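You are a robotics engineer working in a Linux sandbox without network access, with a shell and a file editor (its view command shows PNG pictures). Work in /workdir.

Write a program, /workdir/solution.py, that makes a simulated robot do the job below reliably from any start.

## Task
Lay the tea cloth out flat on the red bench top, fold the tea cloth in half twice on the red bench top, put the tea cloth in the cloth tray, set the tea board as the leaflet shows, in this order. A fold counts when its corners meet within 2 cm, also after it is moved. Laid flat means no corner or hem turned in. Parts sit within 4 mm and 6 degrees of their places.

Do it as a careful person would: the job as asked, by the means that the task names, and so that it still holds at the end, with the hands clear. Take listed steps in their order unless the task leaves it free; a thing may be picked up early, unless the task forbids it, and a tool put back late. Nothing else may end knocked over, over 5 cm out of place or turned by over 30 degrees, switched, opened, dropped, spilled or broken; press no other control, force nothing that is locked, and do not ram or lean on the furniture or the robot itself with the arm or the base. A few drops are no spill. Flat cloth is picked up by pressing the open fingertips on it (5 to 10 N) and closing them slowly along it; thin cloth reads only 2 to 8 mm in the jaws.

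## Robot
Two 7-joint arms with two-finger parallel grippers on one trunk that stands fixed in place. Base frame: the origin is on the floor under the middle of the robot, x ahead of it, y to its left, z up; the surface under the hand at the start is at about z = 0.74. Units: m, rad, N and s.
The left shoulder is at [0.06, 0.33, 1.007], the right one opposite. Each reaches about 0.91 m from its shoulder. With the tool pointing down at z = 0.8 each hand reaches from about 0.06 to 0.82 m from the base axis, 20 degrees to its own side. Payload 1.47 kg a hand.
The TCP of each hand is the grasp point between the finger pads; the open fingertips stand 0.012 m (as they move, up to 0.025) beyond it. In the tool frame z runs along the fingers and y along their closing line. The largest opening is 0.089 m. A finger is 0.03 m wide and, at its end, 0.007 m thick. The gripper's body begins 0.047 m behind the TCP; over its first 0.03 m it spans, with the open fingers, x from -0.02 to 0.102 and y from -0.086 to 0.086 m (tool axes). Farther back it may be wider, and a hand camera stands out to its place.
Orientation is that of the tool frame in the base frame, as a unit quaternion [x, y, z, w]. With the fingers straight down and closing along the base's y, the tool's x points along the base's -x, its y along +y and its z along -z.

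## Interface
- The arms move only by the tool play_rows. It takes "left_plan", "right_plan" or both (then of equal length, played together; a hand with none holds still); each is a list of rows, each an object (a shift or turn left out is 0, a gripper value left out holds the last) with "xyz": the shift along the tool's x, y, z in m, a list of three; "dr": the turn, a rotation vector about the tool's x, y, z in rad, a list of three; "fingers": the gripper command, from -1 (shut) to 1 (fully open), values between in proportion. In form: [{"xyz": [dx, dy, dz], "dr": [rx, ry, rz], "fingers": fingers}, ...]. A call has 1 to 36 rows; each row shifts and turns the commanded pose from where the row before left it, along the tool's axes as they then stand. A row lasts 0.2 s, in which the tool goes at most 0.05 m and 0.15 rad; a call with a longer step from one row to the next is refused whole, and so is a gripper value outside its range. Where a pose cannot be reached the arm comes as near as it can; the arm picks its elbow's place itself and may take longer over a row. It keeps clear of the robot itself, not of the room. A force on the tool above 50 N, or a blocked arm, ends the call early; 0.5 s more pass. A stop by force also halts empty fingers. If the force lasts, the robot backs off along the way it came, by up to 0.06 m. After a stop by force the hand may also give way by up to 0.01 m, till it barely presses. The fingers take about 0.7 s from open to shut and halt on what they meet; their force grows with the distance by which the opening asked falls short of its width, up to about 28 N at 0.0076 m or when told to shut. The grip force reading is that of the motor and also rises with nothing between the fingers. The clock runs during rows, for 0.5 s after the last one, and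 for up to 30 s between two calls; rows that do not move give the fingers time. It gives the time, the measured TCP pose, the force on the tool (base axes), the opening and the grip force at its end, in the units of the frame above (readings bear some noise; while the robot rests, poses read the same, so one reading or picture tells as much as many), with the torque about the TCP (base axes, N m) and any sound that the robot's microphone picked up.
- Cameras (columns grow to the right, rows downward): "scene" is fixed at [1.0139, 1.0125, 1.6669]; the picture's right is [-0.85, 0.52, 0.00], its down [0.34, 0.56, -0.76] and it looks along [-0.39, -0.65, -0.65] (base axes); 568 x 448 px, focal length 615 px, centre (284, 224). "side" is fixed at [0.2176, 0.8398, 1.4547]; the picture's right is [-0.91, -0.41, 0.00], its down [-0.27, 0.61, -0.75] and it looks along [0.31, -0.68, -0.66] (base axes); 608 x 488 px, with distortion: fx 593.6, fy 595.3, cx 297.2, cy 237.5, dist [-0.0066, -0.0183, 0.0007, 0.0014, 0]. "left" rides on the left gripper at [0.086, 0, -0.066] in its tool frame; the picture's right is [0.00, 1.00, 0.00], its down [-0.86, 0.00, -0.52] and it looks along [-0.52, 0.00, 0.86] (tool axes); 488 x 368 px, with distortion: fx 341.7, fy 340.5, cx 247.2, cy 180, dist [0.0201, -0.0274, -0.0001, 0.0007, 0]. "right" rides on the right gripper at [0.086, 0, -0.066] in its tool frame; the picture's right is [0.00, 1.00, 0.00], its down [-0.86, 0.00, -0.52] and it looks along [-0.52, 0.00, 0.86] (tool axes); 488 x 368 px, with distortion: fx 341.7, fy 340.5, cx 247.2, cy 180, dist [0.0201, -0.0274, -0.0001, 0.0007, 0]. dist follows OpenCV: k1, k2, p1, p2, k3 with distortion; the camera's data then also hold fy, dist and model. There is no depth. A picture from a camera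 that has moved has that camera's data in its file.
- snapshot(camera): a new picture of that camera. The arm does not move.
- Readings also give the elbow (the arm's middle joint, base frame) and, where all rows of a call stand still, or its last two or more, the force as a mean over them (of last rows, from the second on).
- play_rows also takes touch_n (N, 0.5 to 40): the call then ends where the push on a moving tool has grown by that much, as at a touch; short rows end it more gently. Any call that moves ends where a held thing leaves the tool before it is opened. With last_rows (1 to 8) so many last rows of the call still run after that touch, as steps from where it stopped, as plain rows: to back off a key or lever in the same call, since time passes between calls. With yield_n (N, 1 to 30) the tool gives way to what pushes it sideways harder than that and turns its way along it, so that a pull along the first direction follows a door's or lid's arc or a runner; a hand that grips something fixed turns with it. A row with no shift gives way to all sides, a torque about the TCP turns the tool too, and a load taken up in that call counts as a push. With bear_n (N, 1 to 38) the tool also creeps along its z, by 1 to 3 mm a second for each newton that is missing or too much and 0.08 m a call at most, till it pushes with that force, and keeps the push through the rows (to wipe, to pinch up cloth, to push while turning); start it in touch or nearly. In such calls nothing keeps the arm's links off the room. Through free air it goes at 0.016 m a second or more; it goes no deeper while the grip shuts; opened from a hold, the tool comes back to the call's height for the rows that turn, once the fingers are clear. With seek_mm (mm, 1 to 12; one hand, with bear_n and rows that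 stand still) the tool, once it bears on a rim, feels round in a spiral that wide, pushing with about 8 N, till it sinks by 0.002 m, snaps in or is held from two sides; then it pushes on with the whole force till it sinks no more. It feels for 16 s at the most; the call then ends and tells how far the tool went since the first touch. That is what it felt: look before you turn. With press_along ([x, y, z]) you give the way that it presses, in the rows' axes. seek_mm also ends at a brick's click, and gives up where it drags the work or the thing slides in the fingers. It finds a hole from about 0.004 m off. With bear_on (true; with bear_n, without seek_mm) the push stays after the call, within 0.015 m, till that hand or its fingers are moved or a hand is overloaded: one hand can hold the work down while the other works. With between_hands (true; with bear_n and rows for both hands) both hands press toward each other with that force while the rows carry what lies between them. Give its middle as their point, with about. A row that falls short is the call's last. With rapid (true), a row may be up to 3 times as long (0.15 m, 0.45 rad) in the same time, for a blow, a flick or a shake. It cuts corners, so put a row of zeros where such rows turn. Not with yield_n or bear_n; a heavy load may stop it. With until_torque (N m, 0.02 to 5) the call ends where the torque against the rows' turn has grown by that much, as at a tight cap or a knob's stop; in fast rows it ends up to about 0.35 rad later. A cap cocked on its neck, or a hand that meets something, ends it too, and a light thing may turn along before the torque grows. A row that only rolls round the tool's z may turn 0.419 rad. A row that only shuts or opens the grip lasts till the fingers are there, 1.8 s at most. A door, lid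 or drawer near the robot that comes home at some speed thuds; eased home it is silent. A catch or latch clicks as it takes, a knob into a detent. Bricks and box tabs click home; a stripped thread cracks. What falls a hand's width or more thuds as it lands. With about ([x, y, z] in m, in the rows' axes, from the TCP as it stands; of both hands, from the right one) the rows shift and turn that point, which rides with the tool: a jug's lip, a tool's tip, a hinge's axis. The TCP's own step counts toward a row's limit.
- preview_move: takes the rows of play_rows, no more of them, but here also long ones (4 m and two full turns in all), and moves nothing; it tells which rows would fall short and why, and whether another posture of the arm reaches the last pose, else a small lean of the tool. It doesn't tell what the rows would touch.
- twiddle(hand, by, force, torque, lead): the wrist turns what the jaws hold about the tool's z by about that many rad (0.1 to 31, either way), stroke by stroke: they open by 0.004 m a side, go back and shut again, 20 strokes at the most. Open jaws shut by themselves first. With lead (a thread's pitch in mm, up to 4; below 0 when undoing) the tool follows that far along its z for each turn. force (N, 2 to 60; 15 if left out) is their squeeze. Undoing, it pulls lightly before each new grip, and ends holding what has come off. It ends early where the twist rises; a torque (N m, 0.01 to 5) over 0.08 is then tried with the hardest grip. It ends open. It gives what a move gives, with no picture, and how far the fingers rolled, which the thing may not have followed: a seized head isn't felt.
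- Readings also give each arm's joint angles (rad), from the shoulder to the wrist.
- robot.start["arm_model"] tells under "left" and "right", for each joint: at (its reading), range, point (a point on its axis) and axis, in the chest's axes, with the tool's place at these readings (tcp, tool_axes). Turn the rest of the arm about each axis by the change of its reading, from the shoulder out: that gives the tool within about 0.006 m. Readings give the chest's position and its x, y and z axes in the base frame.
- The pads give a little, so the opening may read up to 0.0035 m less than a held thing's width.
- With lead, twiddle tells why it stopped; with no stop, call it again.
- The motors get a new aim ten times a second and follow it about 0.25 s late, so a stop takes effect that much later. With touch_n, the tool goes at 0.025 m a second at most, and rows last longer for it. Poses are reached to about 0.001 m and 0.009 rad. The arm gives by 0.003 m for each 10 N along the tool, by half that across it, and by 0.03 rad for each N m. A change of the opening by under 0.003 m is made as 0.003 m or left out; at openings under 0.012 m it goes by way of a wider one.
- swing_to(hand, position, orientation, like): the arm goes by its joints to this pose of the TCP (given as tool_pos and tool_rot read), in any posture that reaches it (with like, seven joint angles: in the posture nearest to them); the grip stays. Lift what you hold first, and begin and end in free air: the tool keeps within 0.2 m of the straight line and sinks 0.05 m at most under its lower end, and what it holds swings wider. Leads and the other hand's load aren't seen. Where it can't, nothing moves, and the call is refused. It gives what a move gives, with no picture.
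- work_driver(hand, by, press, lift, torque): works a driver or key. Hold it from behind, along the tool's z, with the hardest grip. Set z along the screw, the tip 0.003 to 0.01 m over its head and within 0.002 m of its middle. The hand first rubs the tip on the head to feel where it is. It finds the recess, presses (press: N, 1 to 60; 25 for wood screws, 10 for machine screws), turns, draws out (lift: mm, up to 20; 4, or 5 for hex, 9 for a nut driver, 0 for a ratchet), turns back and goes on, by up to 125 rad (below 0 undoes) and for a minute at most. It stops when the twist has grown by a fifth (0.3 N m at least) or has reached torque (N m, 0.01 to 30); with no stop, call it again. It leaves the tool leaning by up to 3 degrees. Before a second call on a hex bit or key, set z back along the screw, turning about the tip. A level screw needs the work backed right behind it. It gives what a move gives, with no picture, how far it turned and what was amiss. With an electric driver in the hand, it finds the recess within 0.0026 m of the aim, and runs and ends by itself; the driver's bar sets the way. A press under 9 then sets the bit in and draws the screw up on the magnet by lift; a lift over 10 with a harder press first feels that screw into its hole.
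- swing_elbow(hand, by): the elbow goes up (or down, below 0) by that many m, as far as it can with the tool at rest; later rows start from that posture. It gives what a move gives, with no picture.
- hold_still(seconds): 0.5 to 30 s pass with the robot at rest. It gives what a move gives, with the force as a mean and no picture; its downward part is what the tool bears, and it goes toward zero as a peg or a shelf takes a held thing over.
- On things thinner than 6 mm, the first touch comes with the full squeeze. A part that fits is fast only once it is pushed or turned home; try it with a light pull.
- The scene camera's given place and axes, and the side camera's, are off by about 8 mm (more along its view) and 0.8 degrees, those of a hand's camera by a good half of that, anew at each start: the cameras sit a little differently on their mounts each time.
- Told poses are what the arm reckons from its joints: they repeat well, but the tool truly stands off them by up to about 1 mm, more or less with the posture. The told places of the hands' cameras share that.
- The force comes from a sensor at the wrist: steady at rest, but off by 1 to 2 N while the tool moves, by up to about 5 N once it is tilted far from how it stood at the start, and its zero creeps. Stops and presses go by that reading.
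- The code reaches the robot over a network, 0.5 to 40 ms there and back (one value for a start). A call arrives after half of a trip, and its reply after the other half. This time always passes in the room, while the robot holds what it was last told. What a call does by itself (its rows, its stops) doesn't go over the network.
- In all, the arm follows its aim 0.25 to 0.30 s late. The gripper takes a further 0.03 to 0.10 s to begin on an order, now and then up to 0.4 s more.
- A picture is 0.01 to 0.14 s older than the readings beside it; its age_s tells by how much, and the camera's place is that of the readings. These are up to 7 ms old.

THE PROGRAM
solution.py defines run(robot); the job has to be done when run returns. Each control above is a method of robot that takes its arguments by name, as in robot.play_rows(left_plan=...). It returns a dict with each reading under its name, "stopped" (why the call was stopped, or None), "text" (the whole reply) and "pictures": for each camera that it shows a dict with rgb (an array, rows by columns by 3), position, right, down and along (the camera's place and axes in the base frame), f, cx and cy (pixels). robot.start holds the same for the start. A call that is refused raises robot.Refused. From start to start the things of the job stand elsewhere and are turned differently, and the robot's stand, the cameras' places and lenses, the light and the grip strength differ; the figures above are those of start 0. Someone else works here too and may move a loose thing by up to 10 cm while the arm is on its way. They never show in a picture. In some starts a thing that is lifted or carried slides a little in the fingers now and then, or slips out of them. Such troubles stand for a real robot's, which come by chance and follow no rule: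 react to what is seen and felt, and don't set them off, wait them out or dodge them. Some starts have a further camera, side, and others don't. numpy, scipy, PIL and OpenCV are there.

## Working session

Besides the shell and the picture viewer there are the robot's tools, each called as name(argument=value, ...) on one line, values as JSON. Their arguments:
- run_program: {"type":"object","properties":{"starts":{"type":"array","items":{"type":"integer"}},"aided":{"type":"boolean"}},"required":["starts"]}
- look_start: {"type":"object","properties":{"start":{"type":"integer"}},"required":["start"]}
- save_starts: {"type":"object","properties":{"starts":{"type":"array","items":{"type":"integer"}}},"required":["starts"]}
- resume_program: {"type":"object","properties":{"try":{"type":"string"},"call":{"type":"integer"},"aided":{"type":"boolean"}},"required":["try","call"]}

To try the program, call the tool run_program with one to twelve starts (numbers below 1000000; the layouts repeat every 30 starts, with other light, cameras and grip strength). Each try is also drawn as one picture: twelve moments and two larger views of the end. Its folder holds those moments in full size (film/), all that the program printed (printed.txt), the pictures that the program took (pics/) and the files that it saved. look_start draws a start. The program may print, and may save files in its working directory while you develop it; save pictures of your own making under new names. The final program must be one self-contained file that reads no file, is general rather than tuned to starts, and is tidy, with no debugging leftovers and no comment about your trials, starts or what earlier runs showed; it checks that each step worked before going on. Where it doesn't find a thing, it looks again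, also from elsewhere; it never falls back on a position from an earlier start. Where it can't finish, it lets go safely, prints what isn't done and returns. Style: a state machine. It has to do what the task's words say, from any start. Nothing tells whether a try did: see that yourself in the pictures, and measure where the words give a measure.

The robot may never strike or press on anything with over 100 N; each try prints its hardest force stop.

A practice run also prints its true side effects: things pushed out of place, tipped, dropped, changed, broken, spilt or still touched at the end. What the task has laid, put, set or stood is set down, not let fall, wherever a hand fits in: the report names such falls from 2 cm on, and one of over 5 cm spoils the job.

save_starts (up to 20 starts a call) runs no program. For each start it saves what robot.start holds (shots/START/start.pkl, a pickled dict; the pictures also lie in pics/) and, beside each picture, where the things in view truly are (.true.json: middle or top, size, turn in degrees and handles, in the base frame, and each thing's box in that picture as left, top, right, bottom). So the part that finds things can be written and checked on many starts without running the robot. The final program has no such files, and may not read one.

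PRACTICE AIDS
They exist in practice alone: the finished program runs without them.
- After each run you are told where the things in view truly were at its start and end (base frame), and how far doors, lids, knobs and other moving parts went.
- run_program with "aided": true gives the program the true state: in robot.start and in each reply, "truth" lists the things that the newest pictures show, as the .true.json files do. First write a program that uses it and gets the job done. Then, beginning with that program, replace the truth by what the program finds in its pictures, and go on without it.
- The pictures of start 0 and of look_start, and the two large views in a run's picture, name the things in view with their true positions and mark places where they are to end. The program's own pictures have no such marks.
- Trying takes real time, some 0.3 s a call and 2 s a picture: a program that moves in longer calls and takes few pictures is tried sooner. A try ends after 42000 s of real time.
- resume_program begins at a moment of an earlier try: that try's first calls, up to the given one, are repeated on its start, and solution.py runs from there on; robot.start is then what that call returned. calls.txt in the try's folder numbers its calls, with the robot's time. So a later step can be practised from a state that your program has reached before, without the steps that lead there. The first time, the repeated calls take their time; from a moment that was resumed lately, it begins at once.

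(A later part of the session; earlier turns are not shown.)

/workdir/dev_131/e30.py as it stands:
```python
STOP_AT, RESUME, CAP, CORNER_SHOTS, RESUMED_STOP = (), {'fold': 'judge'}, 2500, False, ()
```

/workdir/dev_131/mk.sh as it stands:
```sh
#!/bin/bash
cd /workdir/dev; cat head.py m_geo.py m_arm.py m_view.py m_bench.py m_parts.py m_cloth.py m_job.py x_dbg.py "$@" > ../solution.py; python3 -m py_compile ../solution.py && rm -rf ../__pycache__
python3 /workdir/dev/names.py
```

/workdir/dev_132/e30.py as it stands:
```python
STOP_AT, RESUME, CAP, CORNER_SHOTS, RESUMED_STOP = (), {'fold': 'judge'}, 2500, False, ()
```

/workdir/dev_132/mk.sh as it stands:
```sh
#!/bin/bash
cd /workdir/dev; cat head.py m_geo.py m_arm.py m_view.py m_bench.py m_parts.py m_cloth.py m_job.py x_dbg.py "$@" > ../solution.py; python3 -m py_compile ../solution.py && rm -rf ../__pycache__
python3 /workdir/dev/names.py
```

```bash
cd /workdir && cat dev/m_job.py
```

```text
class Job:
    """The state machine. Each state is a method that returns the name of the next one."""

    STEPS = ("lay the cloth flat", "fold the cloth twice", "put the cloth in the tray", "set the tea board")
    STATES = {  # how often a state may be entered, and the state that follows if it goes wrong
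        "wake": (3, "wake"), "clear": (30, "survey"), "survey": (20, "survey"), "shift_heap": (4, "survey"),
        "judge": (250, "survey"), "slide_heap": (30, "judge"), "draw_hem": (40, "judge"), "lay_anew": (40, "judge"),
        "tow": (70, "judge"), "scrape": (50, "judge"), "smooth": (50, "judge"), "shake_out": (16, "judge"),
        "fold": (7, "judge"), "stow": (9, "survey"), "judge_tray": (10, "survey"), "set_board": (50, "survey")}
    MEANS = {  # from how large a share of the cloth on which means are tried in turn, while none gets it further
        0.8: "smooth scrape smooth scrape smooth scrape smooth scrape smooth lay_anew " * 3,
        0.6: "lay_anew scrape tow lay_anew scrape tow lay_anew draw_hem lay_anew",
        0.0: "lay_anew draw_hem lay_anew draw_hem lay_anew draw_hem lay_anew"}

    def __init__(self, robot):
        self.arms = Arms(robot)
        self.bench = Bench(self.arms)
        self.parts = Parts(self.arms, self.bench)
        self.spreader = Spreader(self.arms, self.bench)
        self.folder = Folder(self.arms, self.bench)
        self.done, self.tries = 0, Counter()
        self.cloth_at = self.sight = None
        self.start_afresh(0.0)

    def start_afresh(self, share):
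        """Forgets which means were tried, as the cloth lies in a new way."""
        self.best_share, self.lately, self.towed = share, Counter(), []
        if share < 0.6:
            self.trailed = []

    def work(self):
        state = "wake"
        state = dbg(restore, self, state)
        while state:
            dbg(enter, self, state)
            most, fallback = self.STATES[state]
            self.tries[state] += 1
            self.lately[state] += 1
            if self.tries[state] > most:
                break
            try:
                state = getattr(self, state)()
            except (Trouble, ValueError, IndexError) as trouble:
                print("%s: %s" % (state, trouble))
                dbg(trouble_log, self, trouble)
                self.let_go()
                state = fallback
        self.let_go()
        if self.done < len(self.STEPS):
            print("Not done: " + ", ".join(self.STEPS[self.done:]))

    def let_go(self):
        """Frees both hands and takes them to their places of rest."""
        for _ in range(3):
            try:
                if self.bench.zone is not None:
                    self.spreader.let_go()
                self.arms.park(HANDS)
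                return
            except Trouble as trouble:
                dbg(log, "TROUBLE in let_go", trouble)
                print("letting go: %s" % trouble)
                self.arms.untangle()

    def wake(self):
        for hand in HANDS:
            self.arms.swing(hand, HOME[hand])
        self.bench.survey()
        self.bench.calibrate()
        self.bench.choose_zone()
        dbg(log, "zone", self.bench.zone, "near", self.bench.near, "far", self.bench.far, "parts", len(self.bench.loose))
        return "clear"

    def survey(self):
        self.bench.survey()
        return "set_board" if self.done >= 3 else "clear"

    def clear(self):
        """Moves one part out of the way of the cloth."""
        bench, folded = self.bench, self.done == 2

        def cost(places):
            hindrance = bench.hindrance(places, folded, 0.012)
            return (norm(places - part.at) + 0.4 * (reach("left", places) > 0.68) + 9 * (bench.tray.distance(places) < 0.1)
                    + np.where(hindrance < bench.hindrance(part.at, folded) - 0.5, 10 * hindrance, np.inf))

        blocking = sorted((part for part in bench.loose if bench.hindrance(part.at, folded) > folded), key=lambda part: bench.hindrance(part.at, folded))
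        may_shift = not folded and self.tries["shift_heap"] < 3
        covered = may_shift and bench.covered()
        for part in () if covered else blocking:
            if self.parts.move_aside(part, cost):
                return "clear"
        for hand in HANDS:
            self.parts.retire(hand)
        self.cloth_at = bench.heap_middle()
        if self.cloth_at is None:
            return "judge_tray"
        bench.clutter &= ~bench.heap
        hidden = len(bench.loose) < len(SEATS) and not self.tries["judge"] and not self.tries["shift_heap"]
        stuck = may_shift and any(bench.off_zone(part.at) < -0.04 for part in blocking)
        return "shift_heap" if covered or hidden or stuck else "judge"

    def shift_heap(self):
        """Takes the cloth off parts that it hides or hems in."""
        sight = self.spreader.look("left", self.cloth_at, 0.45)
        self.arms.park(["left"])
        self.spreader.shift_heap(sight)
        return "survey"

    def judge(self):
        """Looks how the cloth lies, and picks the means to get it flat."""
        sight = self.sight = self.spreader.look("left", self.cloth_at, 0.53)
        self.arms.park(["left"])
        self.cloth_at, share = sight.centre, sight.open_share()
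        if sight.is_stack():
            return "stow" if self.done == 2 else "shake_out"
        if not self.best_share - 0.2 < share < self.best_share + 0.03:
            self.start_afresh(share)
        if norm(sight.centre - self.cloth_place()) > (0.045 if share < 0.33 else 0.15 if share < 0.6 else 0.105) and self.lately["slide_heap"] < 2:
            return "slide_heap"
        self.done = int(sight.is_flat())
        if self.done:
            return "fold" if share > 0.99 or self.lately["smooth"] > 1 else "smooth"
        sharp = share > 0.8 and sight.cuts.max() < BLUNT and self.lately["smooth"] < 2
        barred = {"smooth": sight.cuts.max() > 0.07, "scrape": sharp or not sight.tucks([]),
                  "lay_anew": not self.spreader.hem_grips(sight)}
        due = Counter()
        for state in next(means for least, means in self.MEANS.items() if share > least).split():
            due[state] += 1
            if self.lately[state] < due[state] and not barred.get(state):
                return state
        return "shake_out"

    def cloth_place(self):
        """Where the cloth should lie: a heap to one side, so that there is room to draw it out."""
        return self.bench.zone + np.array([-0.01, 0.08]) * (self.sight.open_share() < 0.33)

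    def slide_heap(self):
        if self.spreader.slide_heap(self.sight, self.cloth_place()):
            self.cloth_at = self.bench.zone
        return "judge"

    def draw_hem(self):
        if self.spreader.draw_hem(self.sight, self.lately["draw_hem"] - 1):
            self.cloth_at = self.bench.zone
        return "judge"

    def tow(self):
        way = self.spreader.tow(self.sight, self.towed)
        if way is not None:
            self.towed.append(way)
            self.cloth_at = self.bench.zone
        return "judge"

    def scrape(self):
        """Uses the bench's edge, unless the robot's stand leaves no drop behind it."""
        if self.bench.near < 0.2:
            return "tow"
        self.cloth_at, self.trailed = self.bench.zone, []
        self.towed = self.spreader.scrape(self.sight, self.towed)
        return "judge"

    def shake_out(self):
        """Lifts the cloth by one spot, each time by another, and lays it down loosely for a new beginning."""
        self.start_afresh(0.0)
        self.done, self.cloth_at = 0, self.sight.centre
        hand = self.spreader.take_up(self.sight, 2.4 * self.tries["shake_out"])
        self.cloth_at = self.bench.zone
        self.spreader.put_down(hand, self.bench.zone, 0.17)
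        return "judge"

    def lay_anew(self):
        self.cloth_at = self.bench.zone
        options = self.spreader.hem_grips(self.sight, trailed=self.trailed)
        lay = options[0 if self.sight.open_share() > 0.75 else (self.lately["lay_anew"] - 1) % len(options)]
        self.trailed = self.trailed[-4:] + [lay]
        self.spreader.lay_anew(lay)
        turn = np.arccos(lay.trail) - lay.bearing
        self.trailed = [old._replace(bearing=old.bearing + turn) for old in self.trailed]
        return "judge"

    def smooth(self):
        self.spreader.smooth(self.sight)
        return "judge"

    def fold(self):
        self.start_afresh(0.0)
        self.cloth_at = self.folder.fold_second(self.folder.take_side(self.folder.fold_first(self.sight)))
        self.folder.pat_corners(self.folder.look("left", self.cloth_at, 0.35, 0.008))
        if not self.folder.check(self.cloth_at, 0)[0]:
            raise Trouble("the folds are not clean")
        self.done = 2
        return "stow"

    def stow(self):
        """Draws the folded cloth into the tray, unless a part has to be moved out of its way first."""
        bench = self.bench
        bench.find_tray()
        sight = self.folder.look("left", self.cloth_at, 0.35, 0.008)
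        self.cloth_at = sight.centre
        if not sight.is_stack():
            raise Trouble("the folds are not clean")
        tail, edge = sight.middles[np.argsort(sight.middles[:, 0])[[0, -1]]]
        bench.track = bench.tow_track(tail, angle_of(edge - tail), 10)
        self.arms.park(["left"])
        if self.lately["stow"] == 1 and any(bench.off_track(part.at) < -0.02 for part in bench.loose):
            return "survey"
        self.folder.stow(edge, *bench.track)
        return "judge_tray"

    def judge_tray(self):
        """Looks whether the cloth lies in the tray with its corners together; if not, it is taken out again."""
        self.bench.find_tray()
        clean, self.sight = self.folder.check(self.bench.tray.centre, self.bench.track[1][-1], self.bench.tray)
        self.arms.park(["left"])
        if self.done < 2:
            return "shake_out"
        self.done = 3 if clean else 0
        return "survey"

    def set_board(self):
        """Checks the board, and brings the next part of the leaflet nearer to it or sets it."""
        bench = self.bench
        view = self.parts.review_board()
        seat = next((seat for seat in SEATS if seat not in bench.seated), None)
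        if seat is None:
            self.done = 4
            return None
        bench.loose = [part for part in bench.loose if not part.base]
        bench.loose += self.parts.strays(view, seat)
        parts = sorted((part for part in bench.loose if part.kind is seat.kind), key=lambda part: (-part.base, norm(part.at - bench.board.centre)))
        if not parts:
            raise Trouble("the %s is not in view" % seat.kind.name)
        if not self.parts.bring_near(parts[0], seat):
            self.parts.seat(parts[0], seat)
        return "set_board"
```

```bash
cd /workdir && cat dev/m_parts.py
```

```text
# The place of a part on the board: its recess, the level of its foot, and that of the rim it passes.
Seat = namedtuple("Seat", "kind recess base rim")
SEATS = (Seat(POT, 0, 0.012, BOARD_TOP), Seat(STRAINER, 0, 0.0375, 0.074), Seat(LID, 0, 0.07, 0.0825),
         Seat(CADDY, 1, 0.012, BOARD_TOP), *(Seat(CUP, recess, 0.012, BOARD_TOP) for recess in (2, 3, 4, 5)))
LEANS = (0, 0.15, -0.15, 0.3, -0.3, 0.45, -0.45, 0.6)


def grip_pose(kind, at, base, yaw, lean):
    """The pose that holds an upright part. The hand leans about its closing line, away from the camera's side."""
    height = base + kind.grip + tip_length(kind.width) * np.cos(lean) + 0.013 * abs(np.sin(lean)) * (kind.height - kind.grip < 0.015)
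    pose = np.r_[above(at, height), yaw, -lean * heading(yaw)]
    pose[:2] -= np.clip(height - base - kind.height + 0.004, 0, None) * np.tan(lean) * -heading(yaw)
    return pose


def in_reach(hand, pose):
    return 0.18 < wrist_distance(hand, pose) < 0.636 and abs(twist(hand, pose, pose[3])) < 2.45


class Parts:
    """Moves the parts of the tea set."""

    def __init__(self, arms, bench):
        self.arms, self.bench = arms, bench

    def best_pose(self, hand, poses, width, skip):
        """The cost and the pose of the best of those poses that are in reach and have room."""
        other = {OTHER[hand]: self.arms.rest[OTHER[hand]]}
        poses = [pose for pose in poses if in_reach(hand, pose) and arm_gap({hand: pose, **other}) > 0.03]
        if not poses:
            return np.inf, None
        gaps = self.bench.gaps(poses, width, skip)
        strain = np.array([abs(twist(hand, pose, pose[3])) for pose in poses])
        costs = np.where(gaps > 0.001, 100 * np.maximum(0.018 - gaps, 0) + 0.05 * strain + np.maximum(strain - 2, 0), np.inf)
        return costs.min(), poses[np.argmin(costs)]

    def holding(self, hand, part, at, base, lean, play):
        """The best pose to hold a part at a place, with the jaws wider than it by some play."""
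        poses = [grip_pose(part.kind, at, base, easy_yaw(hand, at) + turn, lean) for turn in np.linspace(-2.4, 2.4, 25)]
        return self.best_pose(hand, poses, part.kind.width + play, [part])

    def plan(self, hand, part, at, base, play):
        """The cost, lean and both end poses of a carry."""
        best = (np.inf, 0, None, None)
        for lean in LEANS:
            if 2 * abs(lean) < best[0]:
                (first, start), (second, end) = (self.holding(hand, part, *place, lean, room)
                                                 for place, room in (((part.at, part.base), 0.02), ((at, base), play)))
                best = min(best, (first + second + 2 * abs(lean), lean, start, end), key=lambda option: option[0])
        return best

    def route(self, hand, end, shape, margin, floor, skip=(), lean=None):
        """The lowest short way to a pose that clears all things. With a lean, it keeps a part upright."""
        start = self.arms.pose(hand)
        ends = np.array([start, end])
        ends[:, 3] = [twist(hand, pose, pose[3]) for pose in ends]
        middle, length = ends[:, :2].mean(0), norm(ends[1, :2] - ends[0, :2])
        side = across(unit(ends[1, :2] - ends[0, :2]))
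        share = np.linspace(0, 1, 4 + int(length / 0.015))[:, None]
        best = (np.inf, None)
        for bow in sorted(np.arange(-0.3, 0.31, 0.03), key=abs):
            for skew in (1, 0.5, 2):
                poses = ends[0] + share * (ends[1] - ends[0])
                poses[:, :2] += bow * side * np.sin(PI * share ** skew)
                cost = norm(np.diff(poses[:, :2], axis=0)).sum()
                if cost >= best[0] or abs(bow) > length:
                    continue
                poses[:, 3] += [easy_yaw(hand, pose) for pose in poses]
                if lean is not None:
                    poses[:, 4:] = [-lean * heading(yaw) for yaw in poses[:, 3]]
                    poses[:, 2] = floor
                centres = placed(poses, shape)
                distances, heights = self.bench.surroundings(centres, skip)
                room = shape[:, 3:] + margin * (heights < 0.125)
                over = (shape[:, 3:] + max(margin, 0.01)) * np.sqrt(np.maximum(1 - (distances.clip(0) / room) ** 2, 0))
                lifts = np.where(distances < room, BENCH_Z + heights + over - centres[..., 2:], 0)
                lifts = ndimage.maximum_filter1d(lifts.max((1, 2)).clip(0), 3)
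                poses[:, 2] += lifts
                cost += 15 * lifts.max() + 15 * lifts.mean() + 5 * np.maximum(0.33 - reach(hand, poses), 0).mean()
                cost += 2 * np.mean(self.bench.inset(poses) < 0.03) * (lean is not None)
                if cost < best[0] and all(in_reach(hand, pose) for pose in poses[1:-1:2]):
                    best = (cost, poses)
        if best[1] is None:
            raise Trouble("the %s hand has no free way" % hand)
        return best[1]

    def retire(self, hand):
        arms = self.arms
        if norm(arms.pose(hand)[:3] - arms.rest[hand][:3]) > 0.03:
            arms.move({hand: [*self.route(hand, arms.rest[hand], hand_shape(OPEN), 0.02, 0)[2:-1:2], arms.rest[hand]]})
        arms.park([hand])

    def travel(self, hand, pose, width):
        """Takes an empty hand to a pose, with the other one out of the way."""
        self.retire(OTHER[hand])
        self.arms.move({hand: [*self.route(hand, pose, hand_shape(OPEN), 0.02, 0)[2:-1:2], pose]}, width=width)

    def inspect(self, hand, at, base, yaw):
        """Looks at a place from near by. Returns the parts that show."""
        options = [(abs(turn) + 10 * (distance - 0.2), view_pose(above(at, base + 0.04), distance, yaw + turn, 0.35, hand))
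                   for distance in (0.2, 0.26, 0.34) for turn in np.arange(-2.4, 2.5, 0.6)]
        for _, pose in sorted(options, key=lambda option: option[0]):
            if in_reach(hand, pose) and self.bench.gaps([pose], OPEN)[0] > 0.03:
                self.travel(hand, pose, OPEN)
                return find_parts(self.arms.view(hand), base)
        raise Trouble("the %s hand cannot look at a part" % hand)

    def locate(self, hand, part, yaw):
        """Finds the place of a part anew from near by, if need be from several sides."""
        for turn in (0, 1.2, -1.2, 0):
            seen = [other.at for other in self.inspect(hand, part.at, part.base, yaw + turn)
                    if other.kind is part.kind and norm(other.at - part.at) < 0.03]
            if seen:
                moved, part.at = norm(seen[0] - part.at), seen[0]
                if moved < 0.015:
                    return
        raise Trouble("the %s is not where it was" % part.kind.name)

    def take(self, hand, part, at, base, play):
        """Takes a part for a carry. Returns the lean and the pose at the carry's end."""
        arms, kind = self.arms, part.kind
        if arms.askew(hand):
            self.retire(hand)
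        start = self.plan(hand, part, at, base, play)[2]
        self.locate(hand, part, easy_yaw(hand, part.at) if start is None else start[3])
        if abs(arms.last[hand + "_joint angles"][2]) > 1.1:
            dbg(log, "WOUND", np.array(arms.last[hand + "_joint angles"][:3]))
            self.retire(hand)
        _, lean, start, end = self.plan(hand, part, at, base, play)
        if start is None:
            raise Trouble("the %s cannot be taken" % kind.name)
        dbg(part_error, arms, part, "seen lean %.2f twists %.1f %.1f" % (lean, twist(hand, start, start[3]), twist(hand, end, end[3])))
        over = start + [0, 0, kind.height - kind.grip + 0.015, 0, 0, 0]
        self.travel(hand, over + [0, 0, 0.04, 0, 0, 0], kind.width + 0.02)
        if arms.move({hand: [over, start]}, step=0.005, touch_n=6):
            arms.shift([hand], [0, 0, 0.07], rapid=False)
            raise Trouble("the hand met something over the " + kind.name)
        arms.grip([hand], 0)
        if abs(arms.width(hand) - kind.width + 0.001) > 0.005:
            dbg(log, "width", arms.width(hand))
            self.let_go(hand, kind.width + 0.02)
            raise Trouble("the grip on the %s is not right" % kind.name)
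        return lean, end

    def let_go(self, hand, width):
        self.arms.grip([hand], width)
        self.arms.shift([hand], [0, 0, 0.05], step=0.025, rapid=False)

    def carry(self, hand, part, lean, end, rim, skip=()):
        """Carries a part low over the bench till it hangs over the rim of its place."""
        arms, kind = self.arms, part.kind
        start = arms.pose(hand)
        shape = hand_shape(kind.width)
        bottom = above(part.at, part.base + 0.004) - start[:3] + np.c_[(kind.radius - 0.004) * FAN[::4], np.zeros(8)]
        shape = np.vstack([shape, np.c_[bottom @ rotation(start), np.full(8, 0.004)]])
        floor = start[2] - part.base + 0.01
        margin = np.clip(self.bench.gaps([start, end], kind.width, [part, *skip]).min() - 0.004, 0.002, 0.01)
        poses = self.route(hand, end, shape, margin, floor, [part, *skip], lean)
        hover = np.r_[end[:2], floor + rim - 0.002, end[3:]]
        poses[-1, 2] = max(poses[-1, 2], hover[2])
        dbg(log, "   carry", len(poses), "top %.3f" % (poses[:, 2].max() - floor), "w", arms.width(hand), "lean", lean, "gap %.3f" % margin, end[:4], "q", np.array(arms.last[hand + "_joint angles"][:3]))
        arms.move({hand: [*poses, hover]}, step=0.02)

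    def lower(self, hand, pose):
        """Lowers a part till it bears on something. Returns how far above the pose that is."""
        arms = self.arms
        for _ in range(2):
            arms.move({hand: np.r_[pose[:2], arms.pose(hand)[2] - 0.001, pose[3:]]}, step=0.005, touch_n=4)
        dbg(log, "   hover", (arms.pose(hand) - pose)[:2] * 1000)
        arms.move({hand: pose - [0, 0, 0.025, 0, 0, 0]}, step=0.003, touch_n=4)
        return arms.pose(hand)[2] - pose[2]

    @contextmanager
    def holding_on(self, hand, kind):
        """Lets go of a part after a carry; if that went wrong, it is first lowered where it hangs."""
        try:
            yield
        except Trouble:
            dbg(log, "   CARRY FAILED", self.arms.width(hand), self.arms.pose(hand), self.arms.last["time"])
            if self.arms.width(hand) > kind.width - 0.008:
                self.arms.shift([hand], [0, 0, BENCH_Z + 0.02 - self.arms.pose(hand)[2]], step=0.004, touch_n=4)
            raise
        finally:
            self.let_go(hand, kind.width + 0.009)

    def relay(self, hand, part, at):
        """Stands a part at another place of the bench."""
        lean, end = self.take(hand, part, at, 0.0, 0.02)
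        with self.holding_on(hand, part.kind):
            self.carry(hand, part, lean, end, 0.0)
            self.lower(hand, end)
        part.at, part.base = at, 0.0

    def seat(self, part, seat):
        """Sets a part into its place on the board, or else stands it back where it was."""
        arms, bench = self.arms, self.bench
        at = bench.place_of(seat)
        lean, end = self.take("left", part, at, seat.base, 0.008)
        start = arms.pose("left")
        with self.holding_on("left", part.kind):
            self.carry("left", part, lean, end, seat.rim)
            short = self.lower("left", end)
            dbg(log, "   SEAT", part.kind.name, "dz %.4f" % short, (arms.pose("left")[:2] - end[:2]) * 1000)
            if short > 0.002:
                arms.play({"left": [{}] * 3}, bear_n=8, seek_mm=4, press_along=(rotation(end).T @ [0, 0, -1]).tolist())
                short = arms.pose("left")[2] - end[2]
                dbg(log, "   SEEK dz %.4f" % short, (arms.pose("left")[:2] - end[:2]) * 1000)
            if short > 0.002:
                arms.shift(["left"], [0, 0, seat.rim + 0.008 - seat.base], step=0.01)
                self.carry("left", Part(part.kind, at, seat.rim + 0.008), lean, start, 0.0, [part])
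                self.lower("left", start)
        if not -0.007 < short <= 0.002:
            raise Trouble("the %s does not go into its place" % part.kind.name)
        part.at, part.base = at, seat.base
        bench.loose.remove(part)
        bench.seated[seat] = part

    def review_board(self):
        """Looks where the board is, whether the parts on it are in their places, and whether others stand on it."""
        bench = self.bench
        self.travel("left", bench.board_pose(0.36), OPEN)
        view = self.arms.view("left")
        bench.take_board(fit_board([view], bench.board, self.arms.mounts["left"], False)[0])
        dbg(save_board, self, view)
        for recess in {seat.recess for seat in bench.seated}:
            seat = max((seat for seat in bench.seated if seat.recess == recess), key=lambda seat: seat.base)
            at = bench.place_of(seat)
            looks = chain([find_parts(view, seat.base)], (self.inspect("left", at, seat.base, easy_yaw("left", at) + turn) for turn in (0, 1.5, -1.5)))
            if not any(part.kind is seat.kind and norm(part.at - at) < 0.005 for parts in looks for part in parts):
                print("the %s is not in its place" % seat.kind.name)
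                dbg(log, "NOT IN PLACE", seat.kind.name, seat.recess)
                del bench.seated[seat]
        return view

    def strays(self, view, seat):
        """The parts for a seat that stand on the board without having been set there."""
        bench = self.bench
        parts = [part for part in find_parts(view, seat.base) if norm(part.at - bench.place_of(seat)) < 0.008]
        parts += [part for part in find_parts(view, BOARD_TOP) if bench.board.distance(part.at) < 0
                  and all(norm(part.at - other.at) > 0.025 for other in parts + list(bench.seated.values()))]
        return [part for part in parts if part.kind is seat.kind]

    def move_aside(self, part, cost):
        """Stands a part at the free place with the least cost, by the hand that does it best, if one can."""
        bench = self.bench
        places = MAP.points()[::4, ::4].reshape(-1, 2)
        places = places[bench.inset(places) > 0.05]
        distances, heights = bench.surroundings(places, [part])
        room = (distances - np.where(heights > 0.066, 0.05, 0)).min(-1)
        costs = np.where(room > 0.05, cost(places) + 5 * np.maximum(0.07 - room, 0), np.inf)
        best = (np.inf, None, None)
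        for hand in HANDS:
            if any(np.isfinite(self.holding(hand, part, part.at, part.base, lean, 0.02)[0]) for lean in LEANS):
                own = np.where(abs(reach(hand, places) - 0.485) < 0.215, costs, np.inf)
                for index in np.argsort(own)[:120:8]:
                    if own[index] < best[0]:
                        effort = self.plan(hand, part, places[index], 0.0, 0.02)[0] + 20 * max(0.3 - reach(hand, part.at), 0)
                        best = min(best, (own[index] + effort, hand, places[index]), key=lambda option: option[0])
                        if np.isfinite(effort):
                            break
        if best[1] is None:
            return False
        dbg(log, "relay", part.kind.name, best[1], part.at, best[2])
        self.relay(best[1], part, best[2])
        return True

    def bring_near(self, part, seat):
        """Stands a part elsewhere on the bench if it is on the board, where it may be tilted, or if the left
        hand cannot take it to its place. Returns whether it did."""
        if (not part.base and 0.28 < reach("left", part.at) < 0.7
                and np.isfinite(self.plan("left", part, self.bench.place_of(seat), seat.base, 0.008)[0])):
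            return False
        if not self.move_aside(part, lambda places: norm(places - part.at) + 10 * np.maximum(abs(reach("left", places) - 0.48) - 0.14, 0)
                               + 10 * np.maximum(self.arms.rest["right"][1] + 0.33 - places[:, 1], 0) + (norm(places - part.at) < 0.05)):
            raise Trouble("the %s is out of reach" % part.kind.name)
        return True
```

```bash
cd /workdir && cat dev/m_bench.py
```

```text
# A kind of part: the radius and height of its rim, its full height, the width at which it is gripped
# and the fingertips' height there, and its looks (size, green, blue, hollowness) with their leeway.
Kind = namedtuple("Kind", "name count radius rim height width grip looks leeway")
POT = Kind("pot", 1, 0.029, 0.062, 0.062, 0.058, 0.035, (1.02, 0.69, 0.0, 0.65), (0.03, 0.05, 0.05, 0.25))
STRAINER = Kind("strainer", 1, 0.029, 0.045, 0.045, 0.058, 0.037, (1.015, 0.49, 0.11, 0.13), (0.03, 0.04, 0.05, 0.15))
LID = Kind("lid", 1, 0.0255, 0.009, 0.03, 0.017, 0.019, (1.02, 0.65, 0.02, -0.09), (0.03, 0.04, 0.05, 0.08))
CADDY = Kind("caddy", 1, 0.022, 0.064, 0.064, 0.044, 0.036, (0.98, 0.0, -0.3, -0.1), (0.03, 0.12, 0.1, 0.1))
CUP = Kind("cup", 4, 0.022, 0.038, 0.038, 0.044, 0.018, (1.035, 0.7, 0.0, 0.45), (0.03, 0.05, 0.05, 0.18))
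KINDS = (POT, STRAINER, LID, CADDY, CUP)

BOARD_SIZE, BOARD_TOP = np.array([0.252, 0.148]), 0.022
TRAY_SIZE, TRAY_TOP = np.array([0.21, 0.21]), 0.022
LEAFLET_SIZE, LEAFLET_TOP = np.array([0.42, 0.193]), 0.27
RECESSES = np.array([  # x and y on the board, and radius
    [-0.048, 0.038, 0.0247], [0.048, 0.038, 0.0228],
    [-0.096, -0.038, 0.0137], [-0.032, -0.038, 0.0137], [0.032, -0.038, 0.0137], [0.096, -0.038, 0.0137]])
MAP = Grid([0.1, -0.9], [1.0, 1.1], 0.005)
FAN = np.array([heading(angle) for angle in np.arange(0, 2 * PI, PI / 16)])


class Part:
    """A part, its place, the level on which it stands, how doubtful its sighting was, and how much of its rim showed."""

    def __init__(self, kind, at, base=0.0, doubt=0.0, shown=1.0):
        self.kind, self.at, self.base, self.doubt, self.shown = kind, at, base, doubt, shown


class Box(namedtuple("Box", "centre yaw size")):
    """A rectangular thing on the bench."""

    def place(self, local):
        return self.centre + turned(local, self.yaw)

    def distance(self, points):
        """How far points are outside it; below 0 within."""
        beyond = abs(turned(points - self.centre, -self.yaw)) - self.size / 2
        return norm(np.maximum(beyond, 0)) + np.minimum(beyond.max(-1), 0)


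def find_box(layer, size, least):
    """The rectangle that best covers a marked patch of the map, or None."""
    half = int(norm(size) / 2 / MAP.cell) + 5
    cells = MAP.cell * np.moveaxis(np.mgrid[-half:half + 1, -half:half + 1], 0, -1)
    best, found = least, None
    for yaw in np.radians(np.arange(-135, 45 if size[0] != size[1] else -45, 2)):
        distance = Box(np.zeros(2), yaw, size).distance(cells)
        inside = np.clip(0.5 - distance / MAP.cell, 0, 1)
        around = (1 - inside) * (distance < 0.02)
        score = cv2.filter2D(layer.astype(np.float32), -1, inside / inside.sum() - 0.5 * around / around.sum())
        if score.max() > best:
            best, found = score.max(), Box(MAP.low + MAP.cell * np.array(np.unravel_index(score.argmax(), score.shape)), yaw, size)
    return found


def colour_maps(views):
    """For each cell of the map, how many views show it, show bare bench, the board's and the tray's wood."""
    maps = np.zeros((4,) + MAP.shape)
    for view in views:
        green, blue, _ = np.moveaxis(view.tints(), -1, 0)
        yellow = green - blue
        bare = (abs(yellow) < 0.2) & (green > -0.2) & (green < 0.28)
        board = (yellow > 0.48) & (blue < -0.14) & (green > 0.24) & (green < 0.45)
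        tray = (yellow > 0.22) & (yellow < 0.48) & (green > 0.08) & (green < 0.3)
        for layer, mask, height in zip(maps, (np.ones_like(bare), bare, board, tray), (0, 0, BOARD_TOP, 0.012)):
            image, shown = view.plan(MAP, BENCH_Z + height, mask.astype(np.float32))
            layer += image * shown
    return maps[0], maps[1], maps[2] / np.maximum(maps[0], 1), maps[3] / np.maximum(maps[0], 1)


def fit_circle(grid, image, shown, centre, radius, reaches):
    """Fits a circle to the places where an image falls off outward. Also returns the share that fits."""
    for far in reaches:
        offsets = np.linspace(-far, far, 25) * grid.cell
        ways = FAN[grid.sample(shown.astype(np.float32), centre + (radius + 3 * grid.cell) * FAN) > 0.99]
        if len(ways) < 12:
            return centre, radius, 0.0
        profiles = grid.sample(image, centre + (radius + offsets[:, None]) * ways[:, None])
        points = centre + (radius + falls(profiles, offsets))[:, None] * ways
        fit = optimize.least_squares(lambda x: (norm(points - x[:2]) - x[2]) / grid.cell, np.r_[centre, radius],
                                     loss="cauchy", f_scale=0.4, x_scale=grid.cell)
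        centre, radius = fit.x[:2], fit.x[2]
    return centre, radius, (abs(fit.fun) < 0.7).sum() / len(FAN)


def find_parts(view, base=0.0):
    """The parts that stand upright at a level in a picture, known by their rims."""
    level = BENCH_Z + base + 0.04
    depth = view.eye[2] - level
    corners = view.ground(np.array([[0, 0], [0, 1], [1, 0], [1, 1]]) * view.rgb.shape[1::-1], level)[:, :2]
    grid = Grid(np.maximum(corners.min(0), view.eye[:2] - 1.3 * depth), np.minimum(corners.max(0), view.eye[:2] + 1.3 * depth),
                max(depth / view.K[0, 0], 0.0008))
    image, shown = view.plan(grid, level, view.tints())
    green, blue, light = np.moveaxis(image, -1, 0)
    pale = light + (green - blue) / 3 - blue
    edge = pale if base == 0 else abs(green + blue) + 0.6 * pale if base < 0.06 else 2 * (green - blue) + 0.3 * light
    glare = (view.plan(grid, level)[0][..., 0] > 245).astype(np.float32)
    slope = np.array(np.gradient(cv2.GaussianBlur(edge, (0, 0), 1.0))) * ndimage.binary_erosion(shown, iterations=3)
    slope = (slope / (np.hypot(*slope) + 0.03)).astype(np.float32)
    radii = np.array([kind.radius * depth / (depth + 0.04 - kind.rim) for kind in KINDS])
    guesses = np.outer(radii, 1.02 + np.array([-0.006, 0, 0.006]) / depth).ravel()
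    scores = []
    for radius in guesses / grid.cell:
        steps = np.mgrid[-int(radius) - 4:int(radius) + 5, -int(radius) - 4:int(radius) + 5]
        ring = np.exp(-(np.hypot(*steps) - radius) ** 2 / 2)
        scores.append(-sum(cv2.filter2D(slope[k], -1, ring * steps[k] / radius / ring.sum()) for k in (0, 1)))
    best = np.max(scores, axis=0)
    parts = []
    for cell in np.argwhere((best == ndimage.maximum_filter(best, int(2 * radii.min() / grid.cell))) & (best > 0.33)):
        guess = guesses[np.argmax([score[tuple(cell)] for score in scores])]
        centre, radius, share = fit_circle(grid, edge, shown, grid.low + grid.cell * cell, guess, (3.5, 2.5))

        def band(layer, inner, outer):
            return np.median(grid.sample(layer, centre + radius * np.linspace(inner, outer, 4)[:, None, None] * FAN))

        looks = band(green, 0.6, 0.9), band(blue, 0.6, 0.9), band(pale, 0.88, 0.95) - band(pale, 0.6, 0.75)
        if band(glare, 0, 0.9) > 0.5 and base < 0.06 and abs(radius / radii[KINDS.index(CADDY)] - 1) < 0.05:
            looks = CADDY.looks[1:]
        odds = [norm((np.r_[radius / size, looks] - kind.looks) / kind.leeway) for kind, size in zip(KINDS, radii)]
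        if share > 0.6 and min(odds) < 4.5:
            kind = KINDS[np.argmin(odds)]
            at = view.ground(view.project(np.r_[centre, level]), BENCH_Z + base + kind.rim)[:2]
            parts.append(Part(kind, at, base, min(odds) + 8 * (1 - share) + 2 * norm(at - view.eye[:2]) / depth, share))
    return parts


def board_edges():
    """Points along the edges of the board, and the way outward at each."""
    normals = np.repeat([[1, 0], [-1, 0], [0, 1], [0, -1]], 20, axis=0)
    along = np.tile(np.linspace(-0.9, 0.9, 20), 4)[:, None] * abs(normals[:, ::-1])
    return (normals + along) * BOARD_SIZE / 2, normals


def fit_board(views, board, mount, calibrate):
    """Fits the board to its edges in pictures from above; to calibrate, also the camera's seat on its mount."""
    points, normals = board_edges()
    level = BENCH_Z + BOARD_TOP
    spread = np.r_[0.004, 0.004, 0.008, 0.008, 0.008, 0.008] * calibrate
    state = np.r_[np.zeros(6), board.centre, board.yaw, 0]
    for far in (0.018, 0.006, 0.004):
        offsets, found = np.linspace(-far, far, 41), []
        for view in views:
            view.seat(mount + state[:6] * spread)
            lines = state[6:8] + turned(points[:, None] + offsets[:, None] * normals[:, None], state[8])
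            pixels = view.project(np.dstack([lines, np.full(lines.shape[:2], level)])).astype(np.float32)
            image = cv2.GaussianBlur(view.rgb[..., 1].astype(np.float32), (0, 0), 0.7)
            shown = cv2.remap(view.clear, pixels, None, cv2.INTER_NEAREST).all(1)
            edges = points + falls(cv2.remap(image, pixels, None, cv2.INTER_CUBIC), offsets)[:, None] * normals
            found.append((view, view.project(np.c_[state[6:8] + turned(edges, state[8]), np.full(len(edges), level)]), shown))

        def misfit(x):
            return np.concatenate([
                (((turned(view.seat(mount + x[:6] * spread).ground(pixels, level)[:, :2] - x[6:8], -x[8]) - points) * normals).sum(1)
                 - x[9])[shown] for view, pixels, shown in found])

        state = optimize.least_squares(lambda x: np.r_[misfit(x) / 0.0004, x[:6], x[9] / 0.0005], state, loss="cauchy",
                                       x_scale=np.r_[np.ones(6), 0.003, 0.003, 0.01, 0.001]).x
    if (abs(misfit(state)) < 0.0008).sum() < 40 * len(views):
        raise Trouble("the board's edges are not where they were expected")
    return Box(state[6:8], state[8], BOARD_SIZE), mount + state[:6] * spread


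def recess_darkness(view, board):
    """How much darker the picture is within the recesses than around them."""
    rings = board.place(RECESSES[:, None, None, :2] + (RECESSES[:, 2, None] + [-0.003, 0.004])[..., None, None] * FAN)
    light = lookup(view.tints()[..., 2], view.project(np.concatenate([rings, np.full(rings.shape[:-1] + (1,), BENCH_Z + BOARD_TOP)], -1)))
    return np.median(light[:, 1] - light[:, 0], axis=1)


class Bench:
    """What is known of the bench top and the things on it."""

    def __init__(self, arms):
        self.arms = arms
        self.board = self.tray = self.leaflet = self.zone = self.heap = None
        self.loose, self.seated = [], {}
        self.surveys = 0

    def survey(self):
        """Looks over the whole bench with both hands' cameras; if parts are missing, once more from other places."""
        arms, views = self.arms, []
        for _ in range(2):
            aside = np.array([(0, 0), (0.05, 0.07), (-0.02, 0.12)][self.surveys % 3])
            self.surveys += 1
            for ys, xs in (((0.32, -0.3), (0.36, 0.53, 0.7)), ((0.64, 0.02), (0.7, 0.53, 0.36))):
                for x in xs:
                    arms.move({hand: view_pose(above(aside + [x, y], 0), 0.5, PI, hand=hand) for hand, y in zip(HANDS, ys)}, width=OPEN)
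                    views += [arms.view(hand) for hand in HANDS]
            if self.outline(views)[1][0] < -0.58:
                for x in (0.38, 0.66):
                    arms.move({"right": view_pose(above([x, -0.56], 0), 0.5, PI, hand="right")})
                    views.append(arms.view("right"))
            self.read(views)
            arms.rest["right"] = pose_at("right", [0.49, max(self.ends[0] - 0.04, -0.55), 1.08], PI)
            arms.park(HANDS)
            dbg(log, "survey", len(self.loose), len(self.seated))
            if len(self.loose) + len(self.seated) >= len(SEATS):
                return

    def outline(self, views):
        """The bench's near edge, and its ends."""
        bare = largest(ndimage.binary_opening(colour_maps(views)[1] > 0.6, iterations=2))
        rows, columns = np.flatnonzero(bare.sum(1) > 60), np.flatnonzero(bare.sum(0) > 25)
        if not len(rows) or not len(columns):
            raise Trouble("the bench is not in view")
        return MAP.low[0] + MAP.cell * rows[0], MAP.low[1] + MAP.cell * columns[[0, -1]]

    def read(self, views):
        cells = MAP.points()
        seen, bare, board, tray = colour_maps(views)
        self.near, self.ends = self.outline(views)
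        self.top = (cells[..., 0] >= self.near) & (cells[..., 1] >= self.ends[0]) & (cells[..., 1] <= self.ends[1])
        taken = self.top & (bare < 0.6)
        found = find_box(board * self.top, BOARD_SIZE, 0.25), find_box(tray * self.top, TRAY_SIZE, 0.25) or self.tray
        if None in found:
            raise Trouble("the board or the tray is not in view")
        self.take_board(found[0])
        self.tray = found[1]
        taken &= (self.board.distance(cells) > 0.012) & (self.tray.distance(cells) > 0.012)
        self.leaflet = find_box(taken * np.where(seen > 0, 1.0, 0.5), LEAFLET_SIZE, 0.35) or Box(np.array([2.0, 0]), 0, LEAFLET_SIZE)
        taken &= self.leaflet.distance(cells) > 0.012
        self.loose = []
        for part in sorted((part for view in views for part in find_parts(view)), key=lambda part: part.doubt):
            if (part.doubt < 7 and self.near - 0.02 < part.at[0] < 0.87
                    and self.leaflet.distance(part.at) > 0 and self.board.distance(part.at) > 0
                    and all(norm(part.at - other.at) > 0.035 for other in self.loose)
                    and sum(other.kind is part.kind for other in self.loose) < part.kind.count):
                self.loose.append(part)
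                taken &= norm(cells - part.at) > part.kind.radius + 0.008
        self.clutter = ndimage.binary_opening(taken & (seen > 0), iterations=2)
        self.heap = largest(self.clutter & (cells[..., 0] < 0.86))

    def heap_middle(self):
        """The middle of the largest thing that is none of those known, or None."""
        return MAP.points()[self.heap].mean(0) if self.heap.sum() * MAP.cell ** 2 > 0.004 else None

    def covered(self):
        """The parts on whose rims the heap lies."""
        cells = MAP.points()[self.heap]
        return [part for part in self.loose if part.shown < 0.82 and (norm(cells - part.at) < part.kind.radius + 0.02).sum() > 10]

    def open_cells(self, grid, parts=True):
        """The cells of the bench top on which nothing known stands."""
        cells = grid.points()
        free = self.inset(cells) > 0.004
        for box in (self.board, self.tray, self.leaflet):
            free &= box.distance(cells) > 0.008
        for part in self.loose if parts else ():
            free &= norm(cells - part.at) > part.kind.radius + 0.012
        return free

    def choose_zone(self):
        """Picks the work place for the cloth, and the place of its first fold."""
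        cells, free = MAP.points(), self.open_cells(MAP, False)
        costs = 8 * np.maximum(0.2 - MAP.cell * ndimage.distance_transform_cdt(free, "chessboard"), 0)
        costs += 3 * np.maximum(0.24 - self.leaflet.distance(cells), 0) + norm((cells - [0.48, 0]) * [0.6, 1])
        costs += 3 * np.maximum(cells[..., 1] - 0.08, 0) + 12 * np.maximum(self.ends[0] + 0.275 - cells[..., 1], 0)
        for hand in HANDS:
            costs += 4 * np.maximum(reach(hand, cells + [0.15, SIDE[hand] * 0.06]) - 0.71, 0)
        for part in self.loose:
            costs += 0.03 * (abs(cells - part.at).max(-1) < 0.25)
        self.zone = cells[np.unravel_index(np.argmin(costs), costs.shape)]
        ahead = ~free & (abs(cells[..., 1] - self.zone[1]) < 0.16) & (cells[..., 0] > self.zone[0])
        self.far = cells[ahead][:, 0].min(initial=1.0)
        self.fold = np.array([max(self.near + 0.16, min(self.far - 0.2, 0.47)), self.zone[1]])
        self.track = self.tow_track(self.fold + [-0.129, 0.074], 0, 1)

    def off_zone(self, points):
        """How far points are from where the cloth and the hands need room till it is folded."""
        heap = self.zone if self.heap_middle() is None else self.heap_middle()
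        boxes = (Box(self.zone - [0.05, 0], 0, np.array([0.59, 0.53])), Box(self.fold - [0.035, 0.25], 0, np.array([0.24, 0.2])),
                 Box((heap + self.zone) / 2, angle_of(heap - self.zone), np.array([norm(heap - self.zone), 0.28])))
        return np.min([box.distance(points) for box in boxes], axis=0)

    def hindrance(self, points, folded, margin=0.0):
        """How much parts at these points are in the way: greatly if of the next step, a little if of another one."""
        now, later = (self.off_zone(points), self.off_track(points))[::-1 if folded else 1]
        return np.where(now < margin, 2 + 30 * (margin - now), later < margin)

    def off_track(self, points):
        """How far parts at these points are from the way of the folded cloth to the tray."""
        places, yaws = self.track
        middles = np.vstack([places + far * np.c_[np.cos(yaws), np.sin(yaws)] for far in (0.04, 0.11)])
        return spatial.KDTree(middles[self.tray.distance(middles) > -0.02]).query(points)[0] - 0.135

    def tow_track(self, tail, yaw, heed):
        """A smooth way along which the folded cloth can be drawn into the tray: places of its trailing edge, and headings.
        The more heed it takes of the parts, the further it goes round them."""
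        share = np.linspace(0, 1, 36)[:, None]
        weights = np.hstack([(1 - share) ** 3, 3 * share * (1 - share) ** 2, 3 * share ** 2 * (1 - share), share ** 3])
        outline = np.array([(x, y) for x in (0, 0.05, 0.1, 0.15) for y in (-0.075, 0, 0.075)])
        options = []
        for side, askew, first, last in product(range(4), (-0.12, 0, 0.12), *[(0.04, 0.07, 0.1, 0.14, 0.2, 0.28, 0.38)] * 2):
            inward = heading(self.tray.yaw + side * PI / 2 + askew)
            end = self.tray.centre - (0.063 - 0.05 * abs(askew)) * inward
            places = weights @ np.array([tail, tail + first * heading(yaw), end - last * inward, end])
            steps = places[2:] - places[:-2]
            yaws = np.unwrap(np.r_[yaw, np.arctan2(steps[:, 1], steps[:, 0]), angle_of(inward)])
            ways = np.c_[np.cos(yaws), np.sin(yaws)]
            cloth = places[:, None] + outline[:, :1] * ways[:, None] + outline[:, 1:] * ways[:, None, ::-1] * [-1, 1]
            lengths, bends = norm(np.diff(places, axis=0)), abs(np.diff(yaws))
            options.append((lengths.sum() + 0.1 * bends.sum() + 2 * np.maximum(bends - lengths / 0.11, 0).sum() + 1.5 * abs(askew)
                            + 0.5 * (yaws[np.argmax(self.tray.distance(cloth).min(1) < 0)] - yaws[-1] + askew) ** 2
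                            + 30 * max(0.012 - self.board.distance(cloth).min(), 0) + 80 * max(0.03 - self.leaflet.distance(cloth).min(), 0)
                            + 30 * max(-self.inset(cloth).min() - 0.01, 0) + heed * sum(max(0.055 - norm(cloth - part.at).min(), 0) for part in self.loose)
                            + 8 * max(abs(reach("left", places + 0.11 * ways) - 0.5).max() - 0.22, 0), places, yaws))
        return min(options, key=lambda option: option[0])[1:]

    def find_tray(self):
        self.arms.move({"left": view_pose(above(self.tray.centre - [0.03, 0], 0), 0.45, PI, hand="left")}, width=OPEN)
        tray = find_box(colour_maps([self.arms.view("left")])[3] * self.top, TRAY_SIZE, 0.25)
        if tray is None:
            raise Trouble("the tray is not where it was")
        self.tray = tray

    def surroundings(self, points, skip=()):
        """The level distance from points to each thing on the bench, and the things' heights."""
        parts = [part for part in self.loose + list(self.seated.values()) if part not in skip]
        discs = [[*part.at, part.kind.radius, part.base + part.kind.rim + 0.008 * (part.kind is LID)] for part in parts]
        discs += [[*part.at, LID.width / 2, part.base + LID.height] for part in parts if part.kind is LID]
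        discs += [[*cell, 0.014, 0.06 if cell[0] < 0.85 else 0.15] for cell in MAP.points()[::4, ::4][self.clutter[::4, ::4]]]
        discs = np.array(discs + [[2, 0, 0, 0]])
        points = np.asarray(points)[..., :2]
        boxes = [(self.board, BOARD_TOP), (self.tray, TRAY_TOP)] + [
            (self.leaflet._replace(size=LEAFLET_SIZE * [1, 1 - low]), LEAFLET_TOP * (low + 0.25)) for low in (0, 0.25, 0.5, 0.75)]
        distances = np.concatenate([norm(points[..., None, :] - discs[:, :2]) - discs[:, 2],
                                    np.stack([box.distance(points) for box, _ in boxes], -1)], -1)
        return distances, np.r_[discs[:, 3], [height for _, height in boxes]]

    def gaps(self, poses, width, skip=()):
        """The room that a hand has at each pose."""
        shape = hand_shape(width)
        centres = placed(poses, shape)
        distances, heights = self.surroundings(centres, skip)
        return (np.hypot(np.maximum(distances, 0), np.maximum(centres[..., 2:] - BENCH_Z - heights, 0)).min(-1) - shape[:, 3]).min(-1)

    def inset(self, points):
        """How far points are within the edges of the bench top."""
        return np.minimum(points[..., 0] - self.near, np.minimum(points[..., 1] - self.ends[0], self.ends[1] - points[..., 1]))

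    def take_board(self, box):
        """Keeps a newly seen place of the board, the same way round as before."""
        flip = self.board is not None and np.cos(box.yaw - self.board.yaw) < 0
        self.board = box._replace(yaw=wrap(box.yaw + PI * flip))
        for seat, part in self.seated.items():
            part.at = self.place_of(seat)

    def place_of(self, seat):
        return self.board.place(RECESSES[seat.recess, :2])

    def board_pose(self, height, turn=0.0, tilt=0.28):
        """A pose with the left camera over the board, so that it sees none of its sides."""
        yaw = easy_yaw("left", self.board.centre) + turn
        pose = np.r_[0, 0, 0, yaw, -tilt * heading(yaw)]
        pose[:3] = above(self.board.centre - 0.05 * heading(yaw), BOARD_TOP + height) - rotation(pose) @ CAMERA_AT
        return pose

    def calibrate(self):
        """Finds how the left camera sits on its mount, and which way round the board lies."""
        arms, views = self.arms, []
        for height, turn, tilt in ((0.4, 0, 0.3), (0.4, 1.5, 0.4), (0.22, 1.5, 0.2), (0.22, 0, 0.2), (0.22, -1.5, 0.2), (0.4, -1.5, 0.4)):
            arms.move({"left": self.board_pose(height, turn, tilt)}, width=OPEN)
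            views.append(arms.view("left"))
        arms.park(["left"])
        board, arms.mounts["left"] = fit_board(views, self.board, np.zeros(6), True)
        self.board = max((board, board._replace(yaw=wrap(board.yaw + PI))), key=lambda box: recess_darkness(views[0], box).sum())
```

```bash
cd /workdir && dev/mk.sh e30.py && time python3 dev/mock3.py -q 107 2>&1 | tail -20; cp -r dev dev_135
```

```text
clock 06:18:00
== 107
zone [.525 .   ] near .325 far .76 parts 8
stow q [0 0 0]
   REACH left slide_jaws 0.657 [ 0.801  0.402  0.777  2.092  0.053 -0.039]
107 calls 574 time 990 cpu 18 Counter({'set_board': 15, 'judge': 8, 'clear': 5, 'scrape': 3, 'smooth': 2, 'wake': 1, 'shake_out': 1, 'tow': 1, 'fold': 1, 'stow': 1, 'judge_tray': 1, 'survey': 1})
real	0m18.207s
user	0m19.795s
sys	0m0.471s
```

```bash
cd /workdir && cat dev/lid.py; ls runs/132_start411; grep -n "" runs/132_start411/log.txt | sed -n '/call 4[6-9][0-9]/,$p' | cut -c1-220 | head -60
```

```text
from ld import *
ims=[]
for f in sys.argv[1:]:
    d,b,T=pickle.load(open(f,'rb')); v=S.View.__new__(S.View); v.__dict__.update(d); B=S.Box(*b); at=B.place(S.RECESSES[0,:2])
    print(f,[(t['centre'],t['tilt'],t['foot_top_z']) for t in T if t['name']=='pot lid'],at,[(p.kind.name,p.at-at,p.doubt) for p in S.find_parts(v,.07)],v.eye)
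    G=S.Grid(at-.05,at+.05,.00025); ims.append(v.plan(G,S.BENCH_Z+.08)[0][::-1,::-1,::-1][:400,:400])
cv2.imwrite('/workdir/view/a.png',np.hstack(ims))
board00.pkl
board01.pkl
board02.pkl
calls.txt
film
film.png
log.txt
o01.png
o02.png
o03.png
o04.png
o05.png
o06.png
o07.png
o08.png
o09.png
o10.png
o11.png
o12.png
o13.png
o14.png
o15.png
pics
printed.txt
sight01.pkl
sight02.pkl
sight03.pkl
sight04.pkl
sight05.pkl
sight06.pkl
sight07.pkl
sight11.pkl
sight13.pkl
sight14.pkl
sight15.pkl
solution.py
state0.0.pkl
state1011.8.pkl
state1020.9.pkl
state1114.0.pkl
state1122.3.pkl
state1208.9.pkl
state1217.5.pkl
state1308.1.pkl
state131.8.pkl
state1317.8.pkl
state1410.7.pkl
state1420.2.pkl
state1513.0.pkl
state1522.8.pkl
state161.8.pkl
state1613.7.pkl
state1623.5.pkl
state1713.1.pkl
state1722.9.pkl
state1808.8.pkl
state1816.9.pkl
state1911.4.pkl
state1920.9.pkl
state195.8.pkl
state2015.4.pkl
state2024.4.pkl
state2117.3.pkl
state2126.9.pkl
state2209.8.pkl
state2218.3.pkl
state228.3.pkl
state2308.5.pkl
state2318.6.pkl
state2421.1.pkl
state2430.5.pkl
state2524.3.pkl
state268.2.pkl
state270.4.pkl
state278.2.pkl
state299.3.pkl
state309.1.pkl
state339.2.pkl
state349.0.pkl
state388.4.pkl
state396.8.pkl
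state441.6.pkl
state449.8.pkl
state492.2.pkl
state502.2.pkl
state596.2.pkl
state633.6.pkl
state644.2.pkl
state686.2.pkl
state69.8.pkl
state715.5.pkl
state762.4.pkl
state794.6.pkl
state833.7.pkl
state919.1.pkl
state927.3.pkl
state97.2.pkl
```

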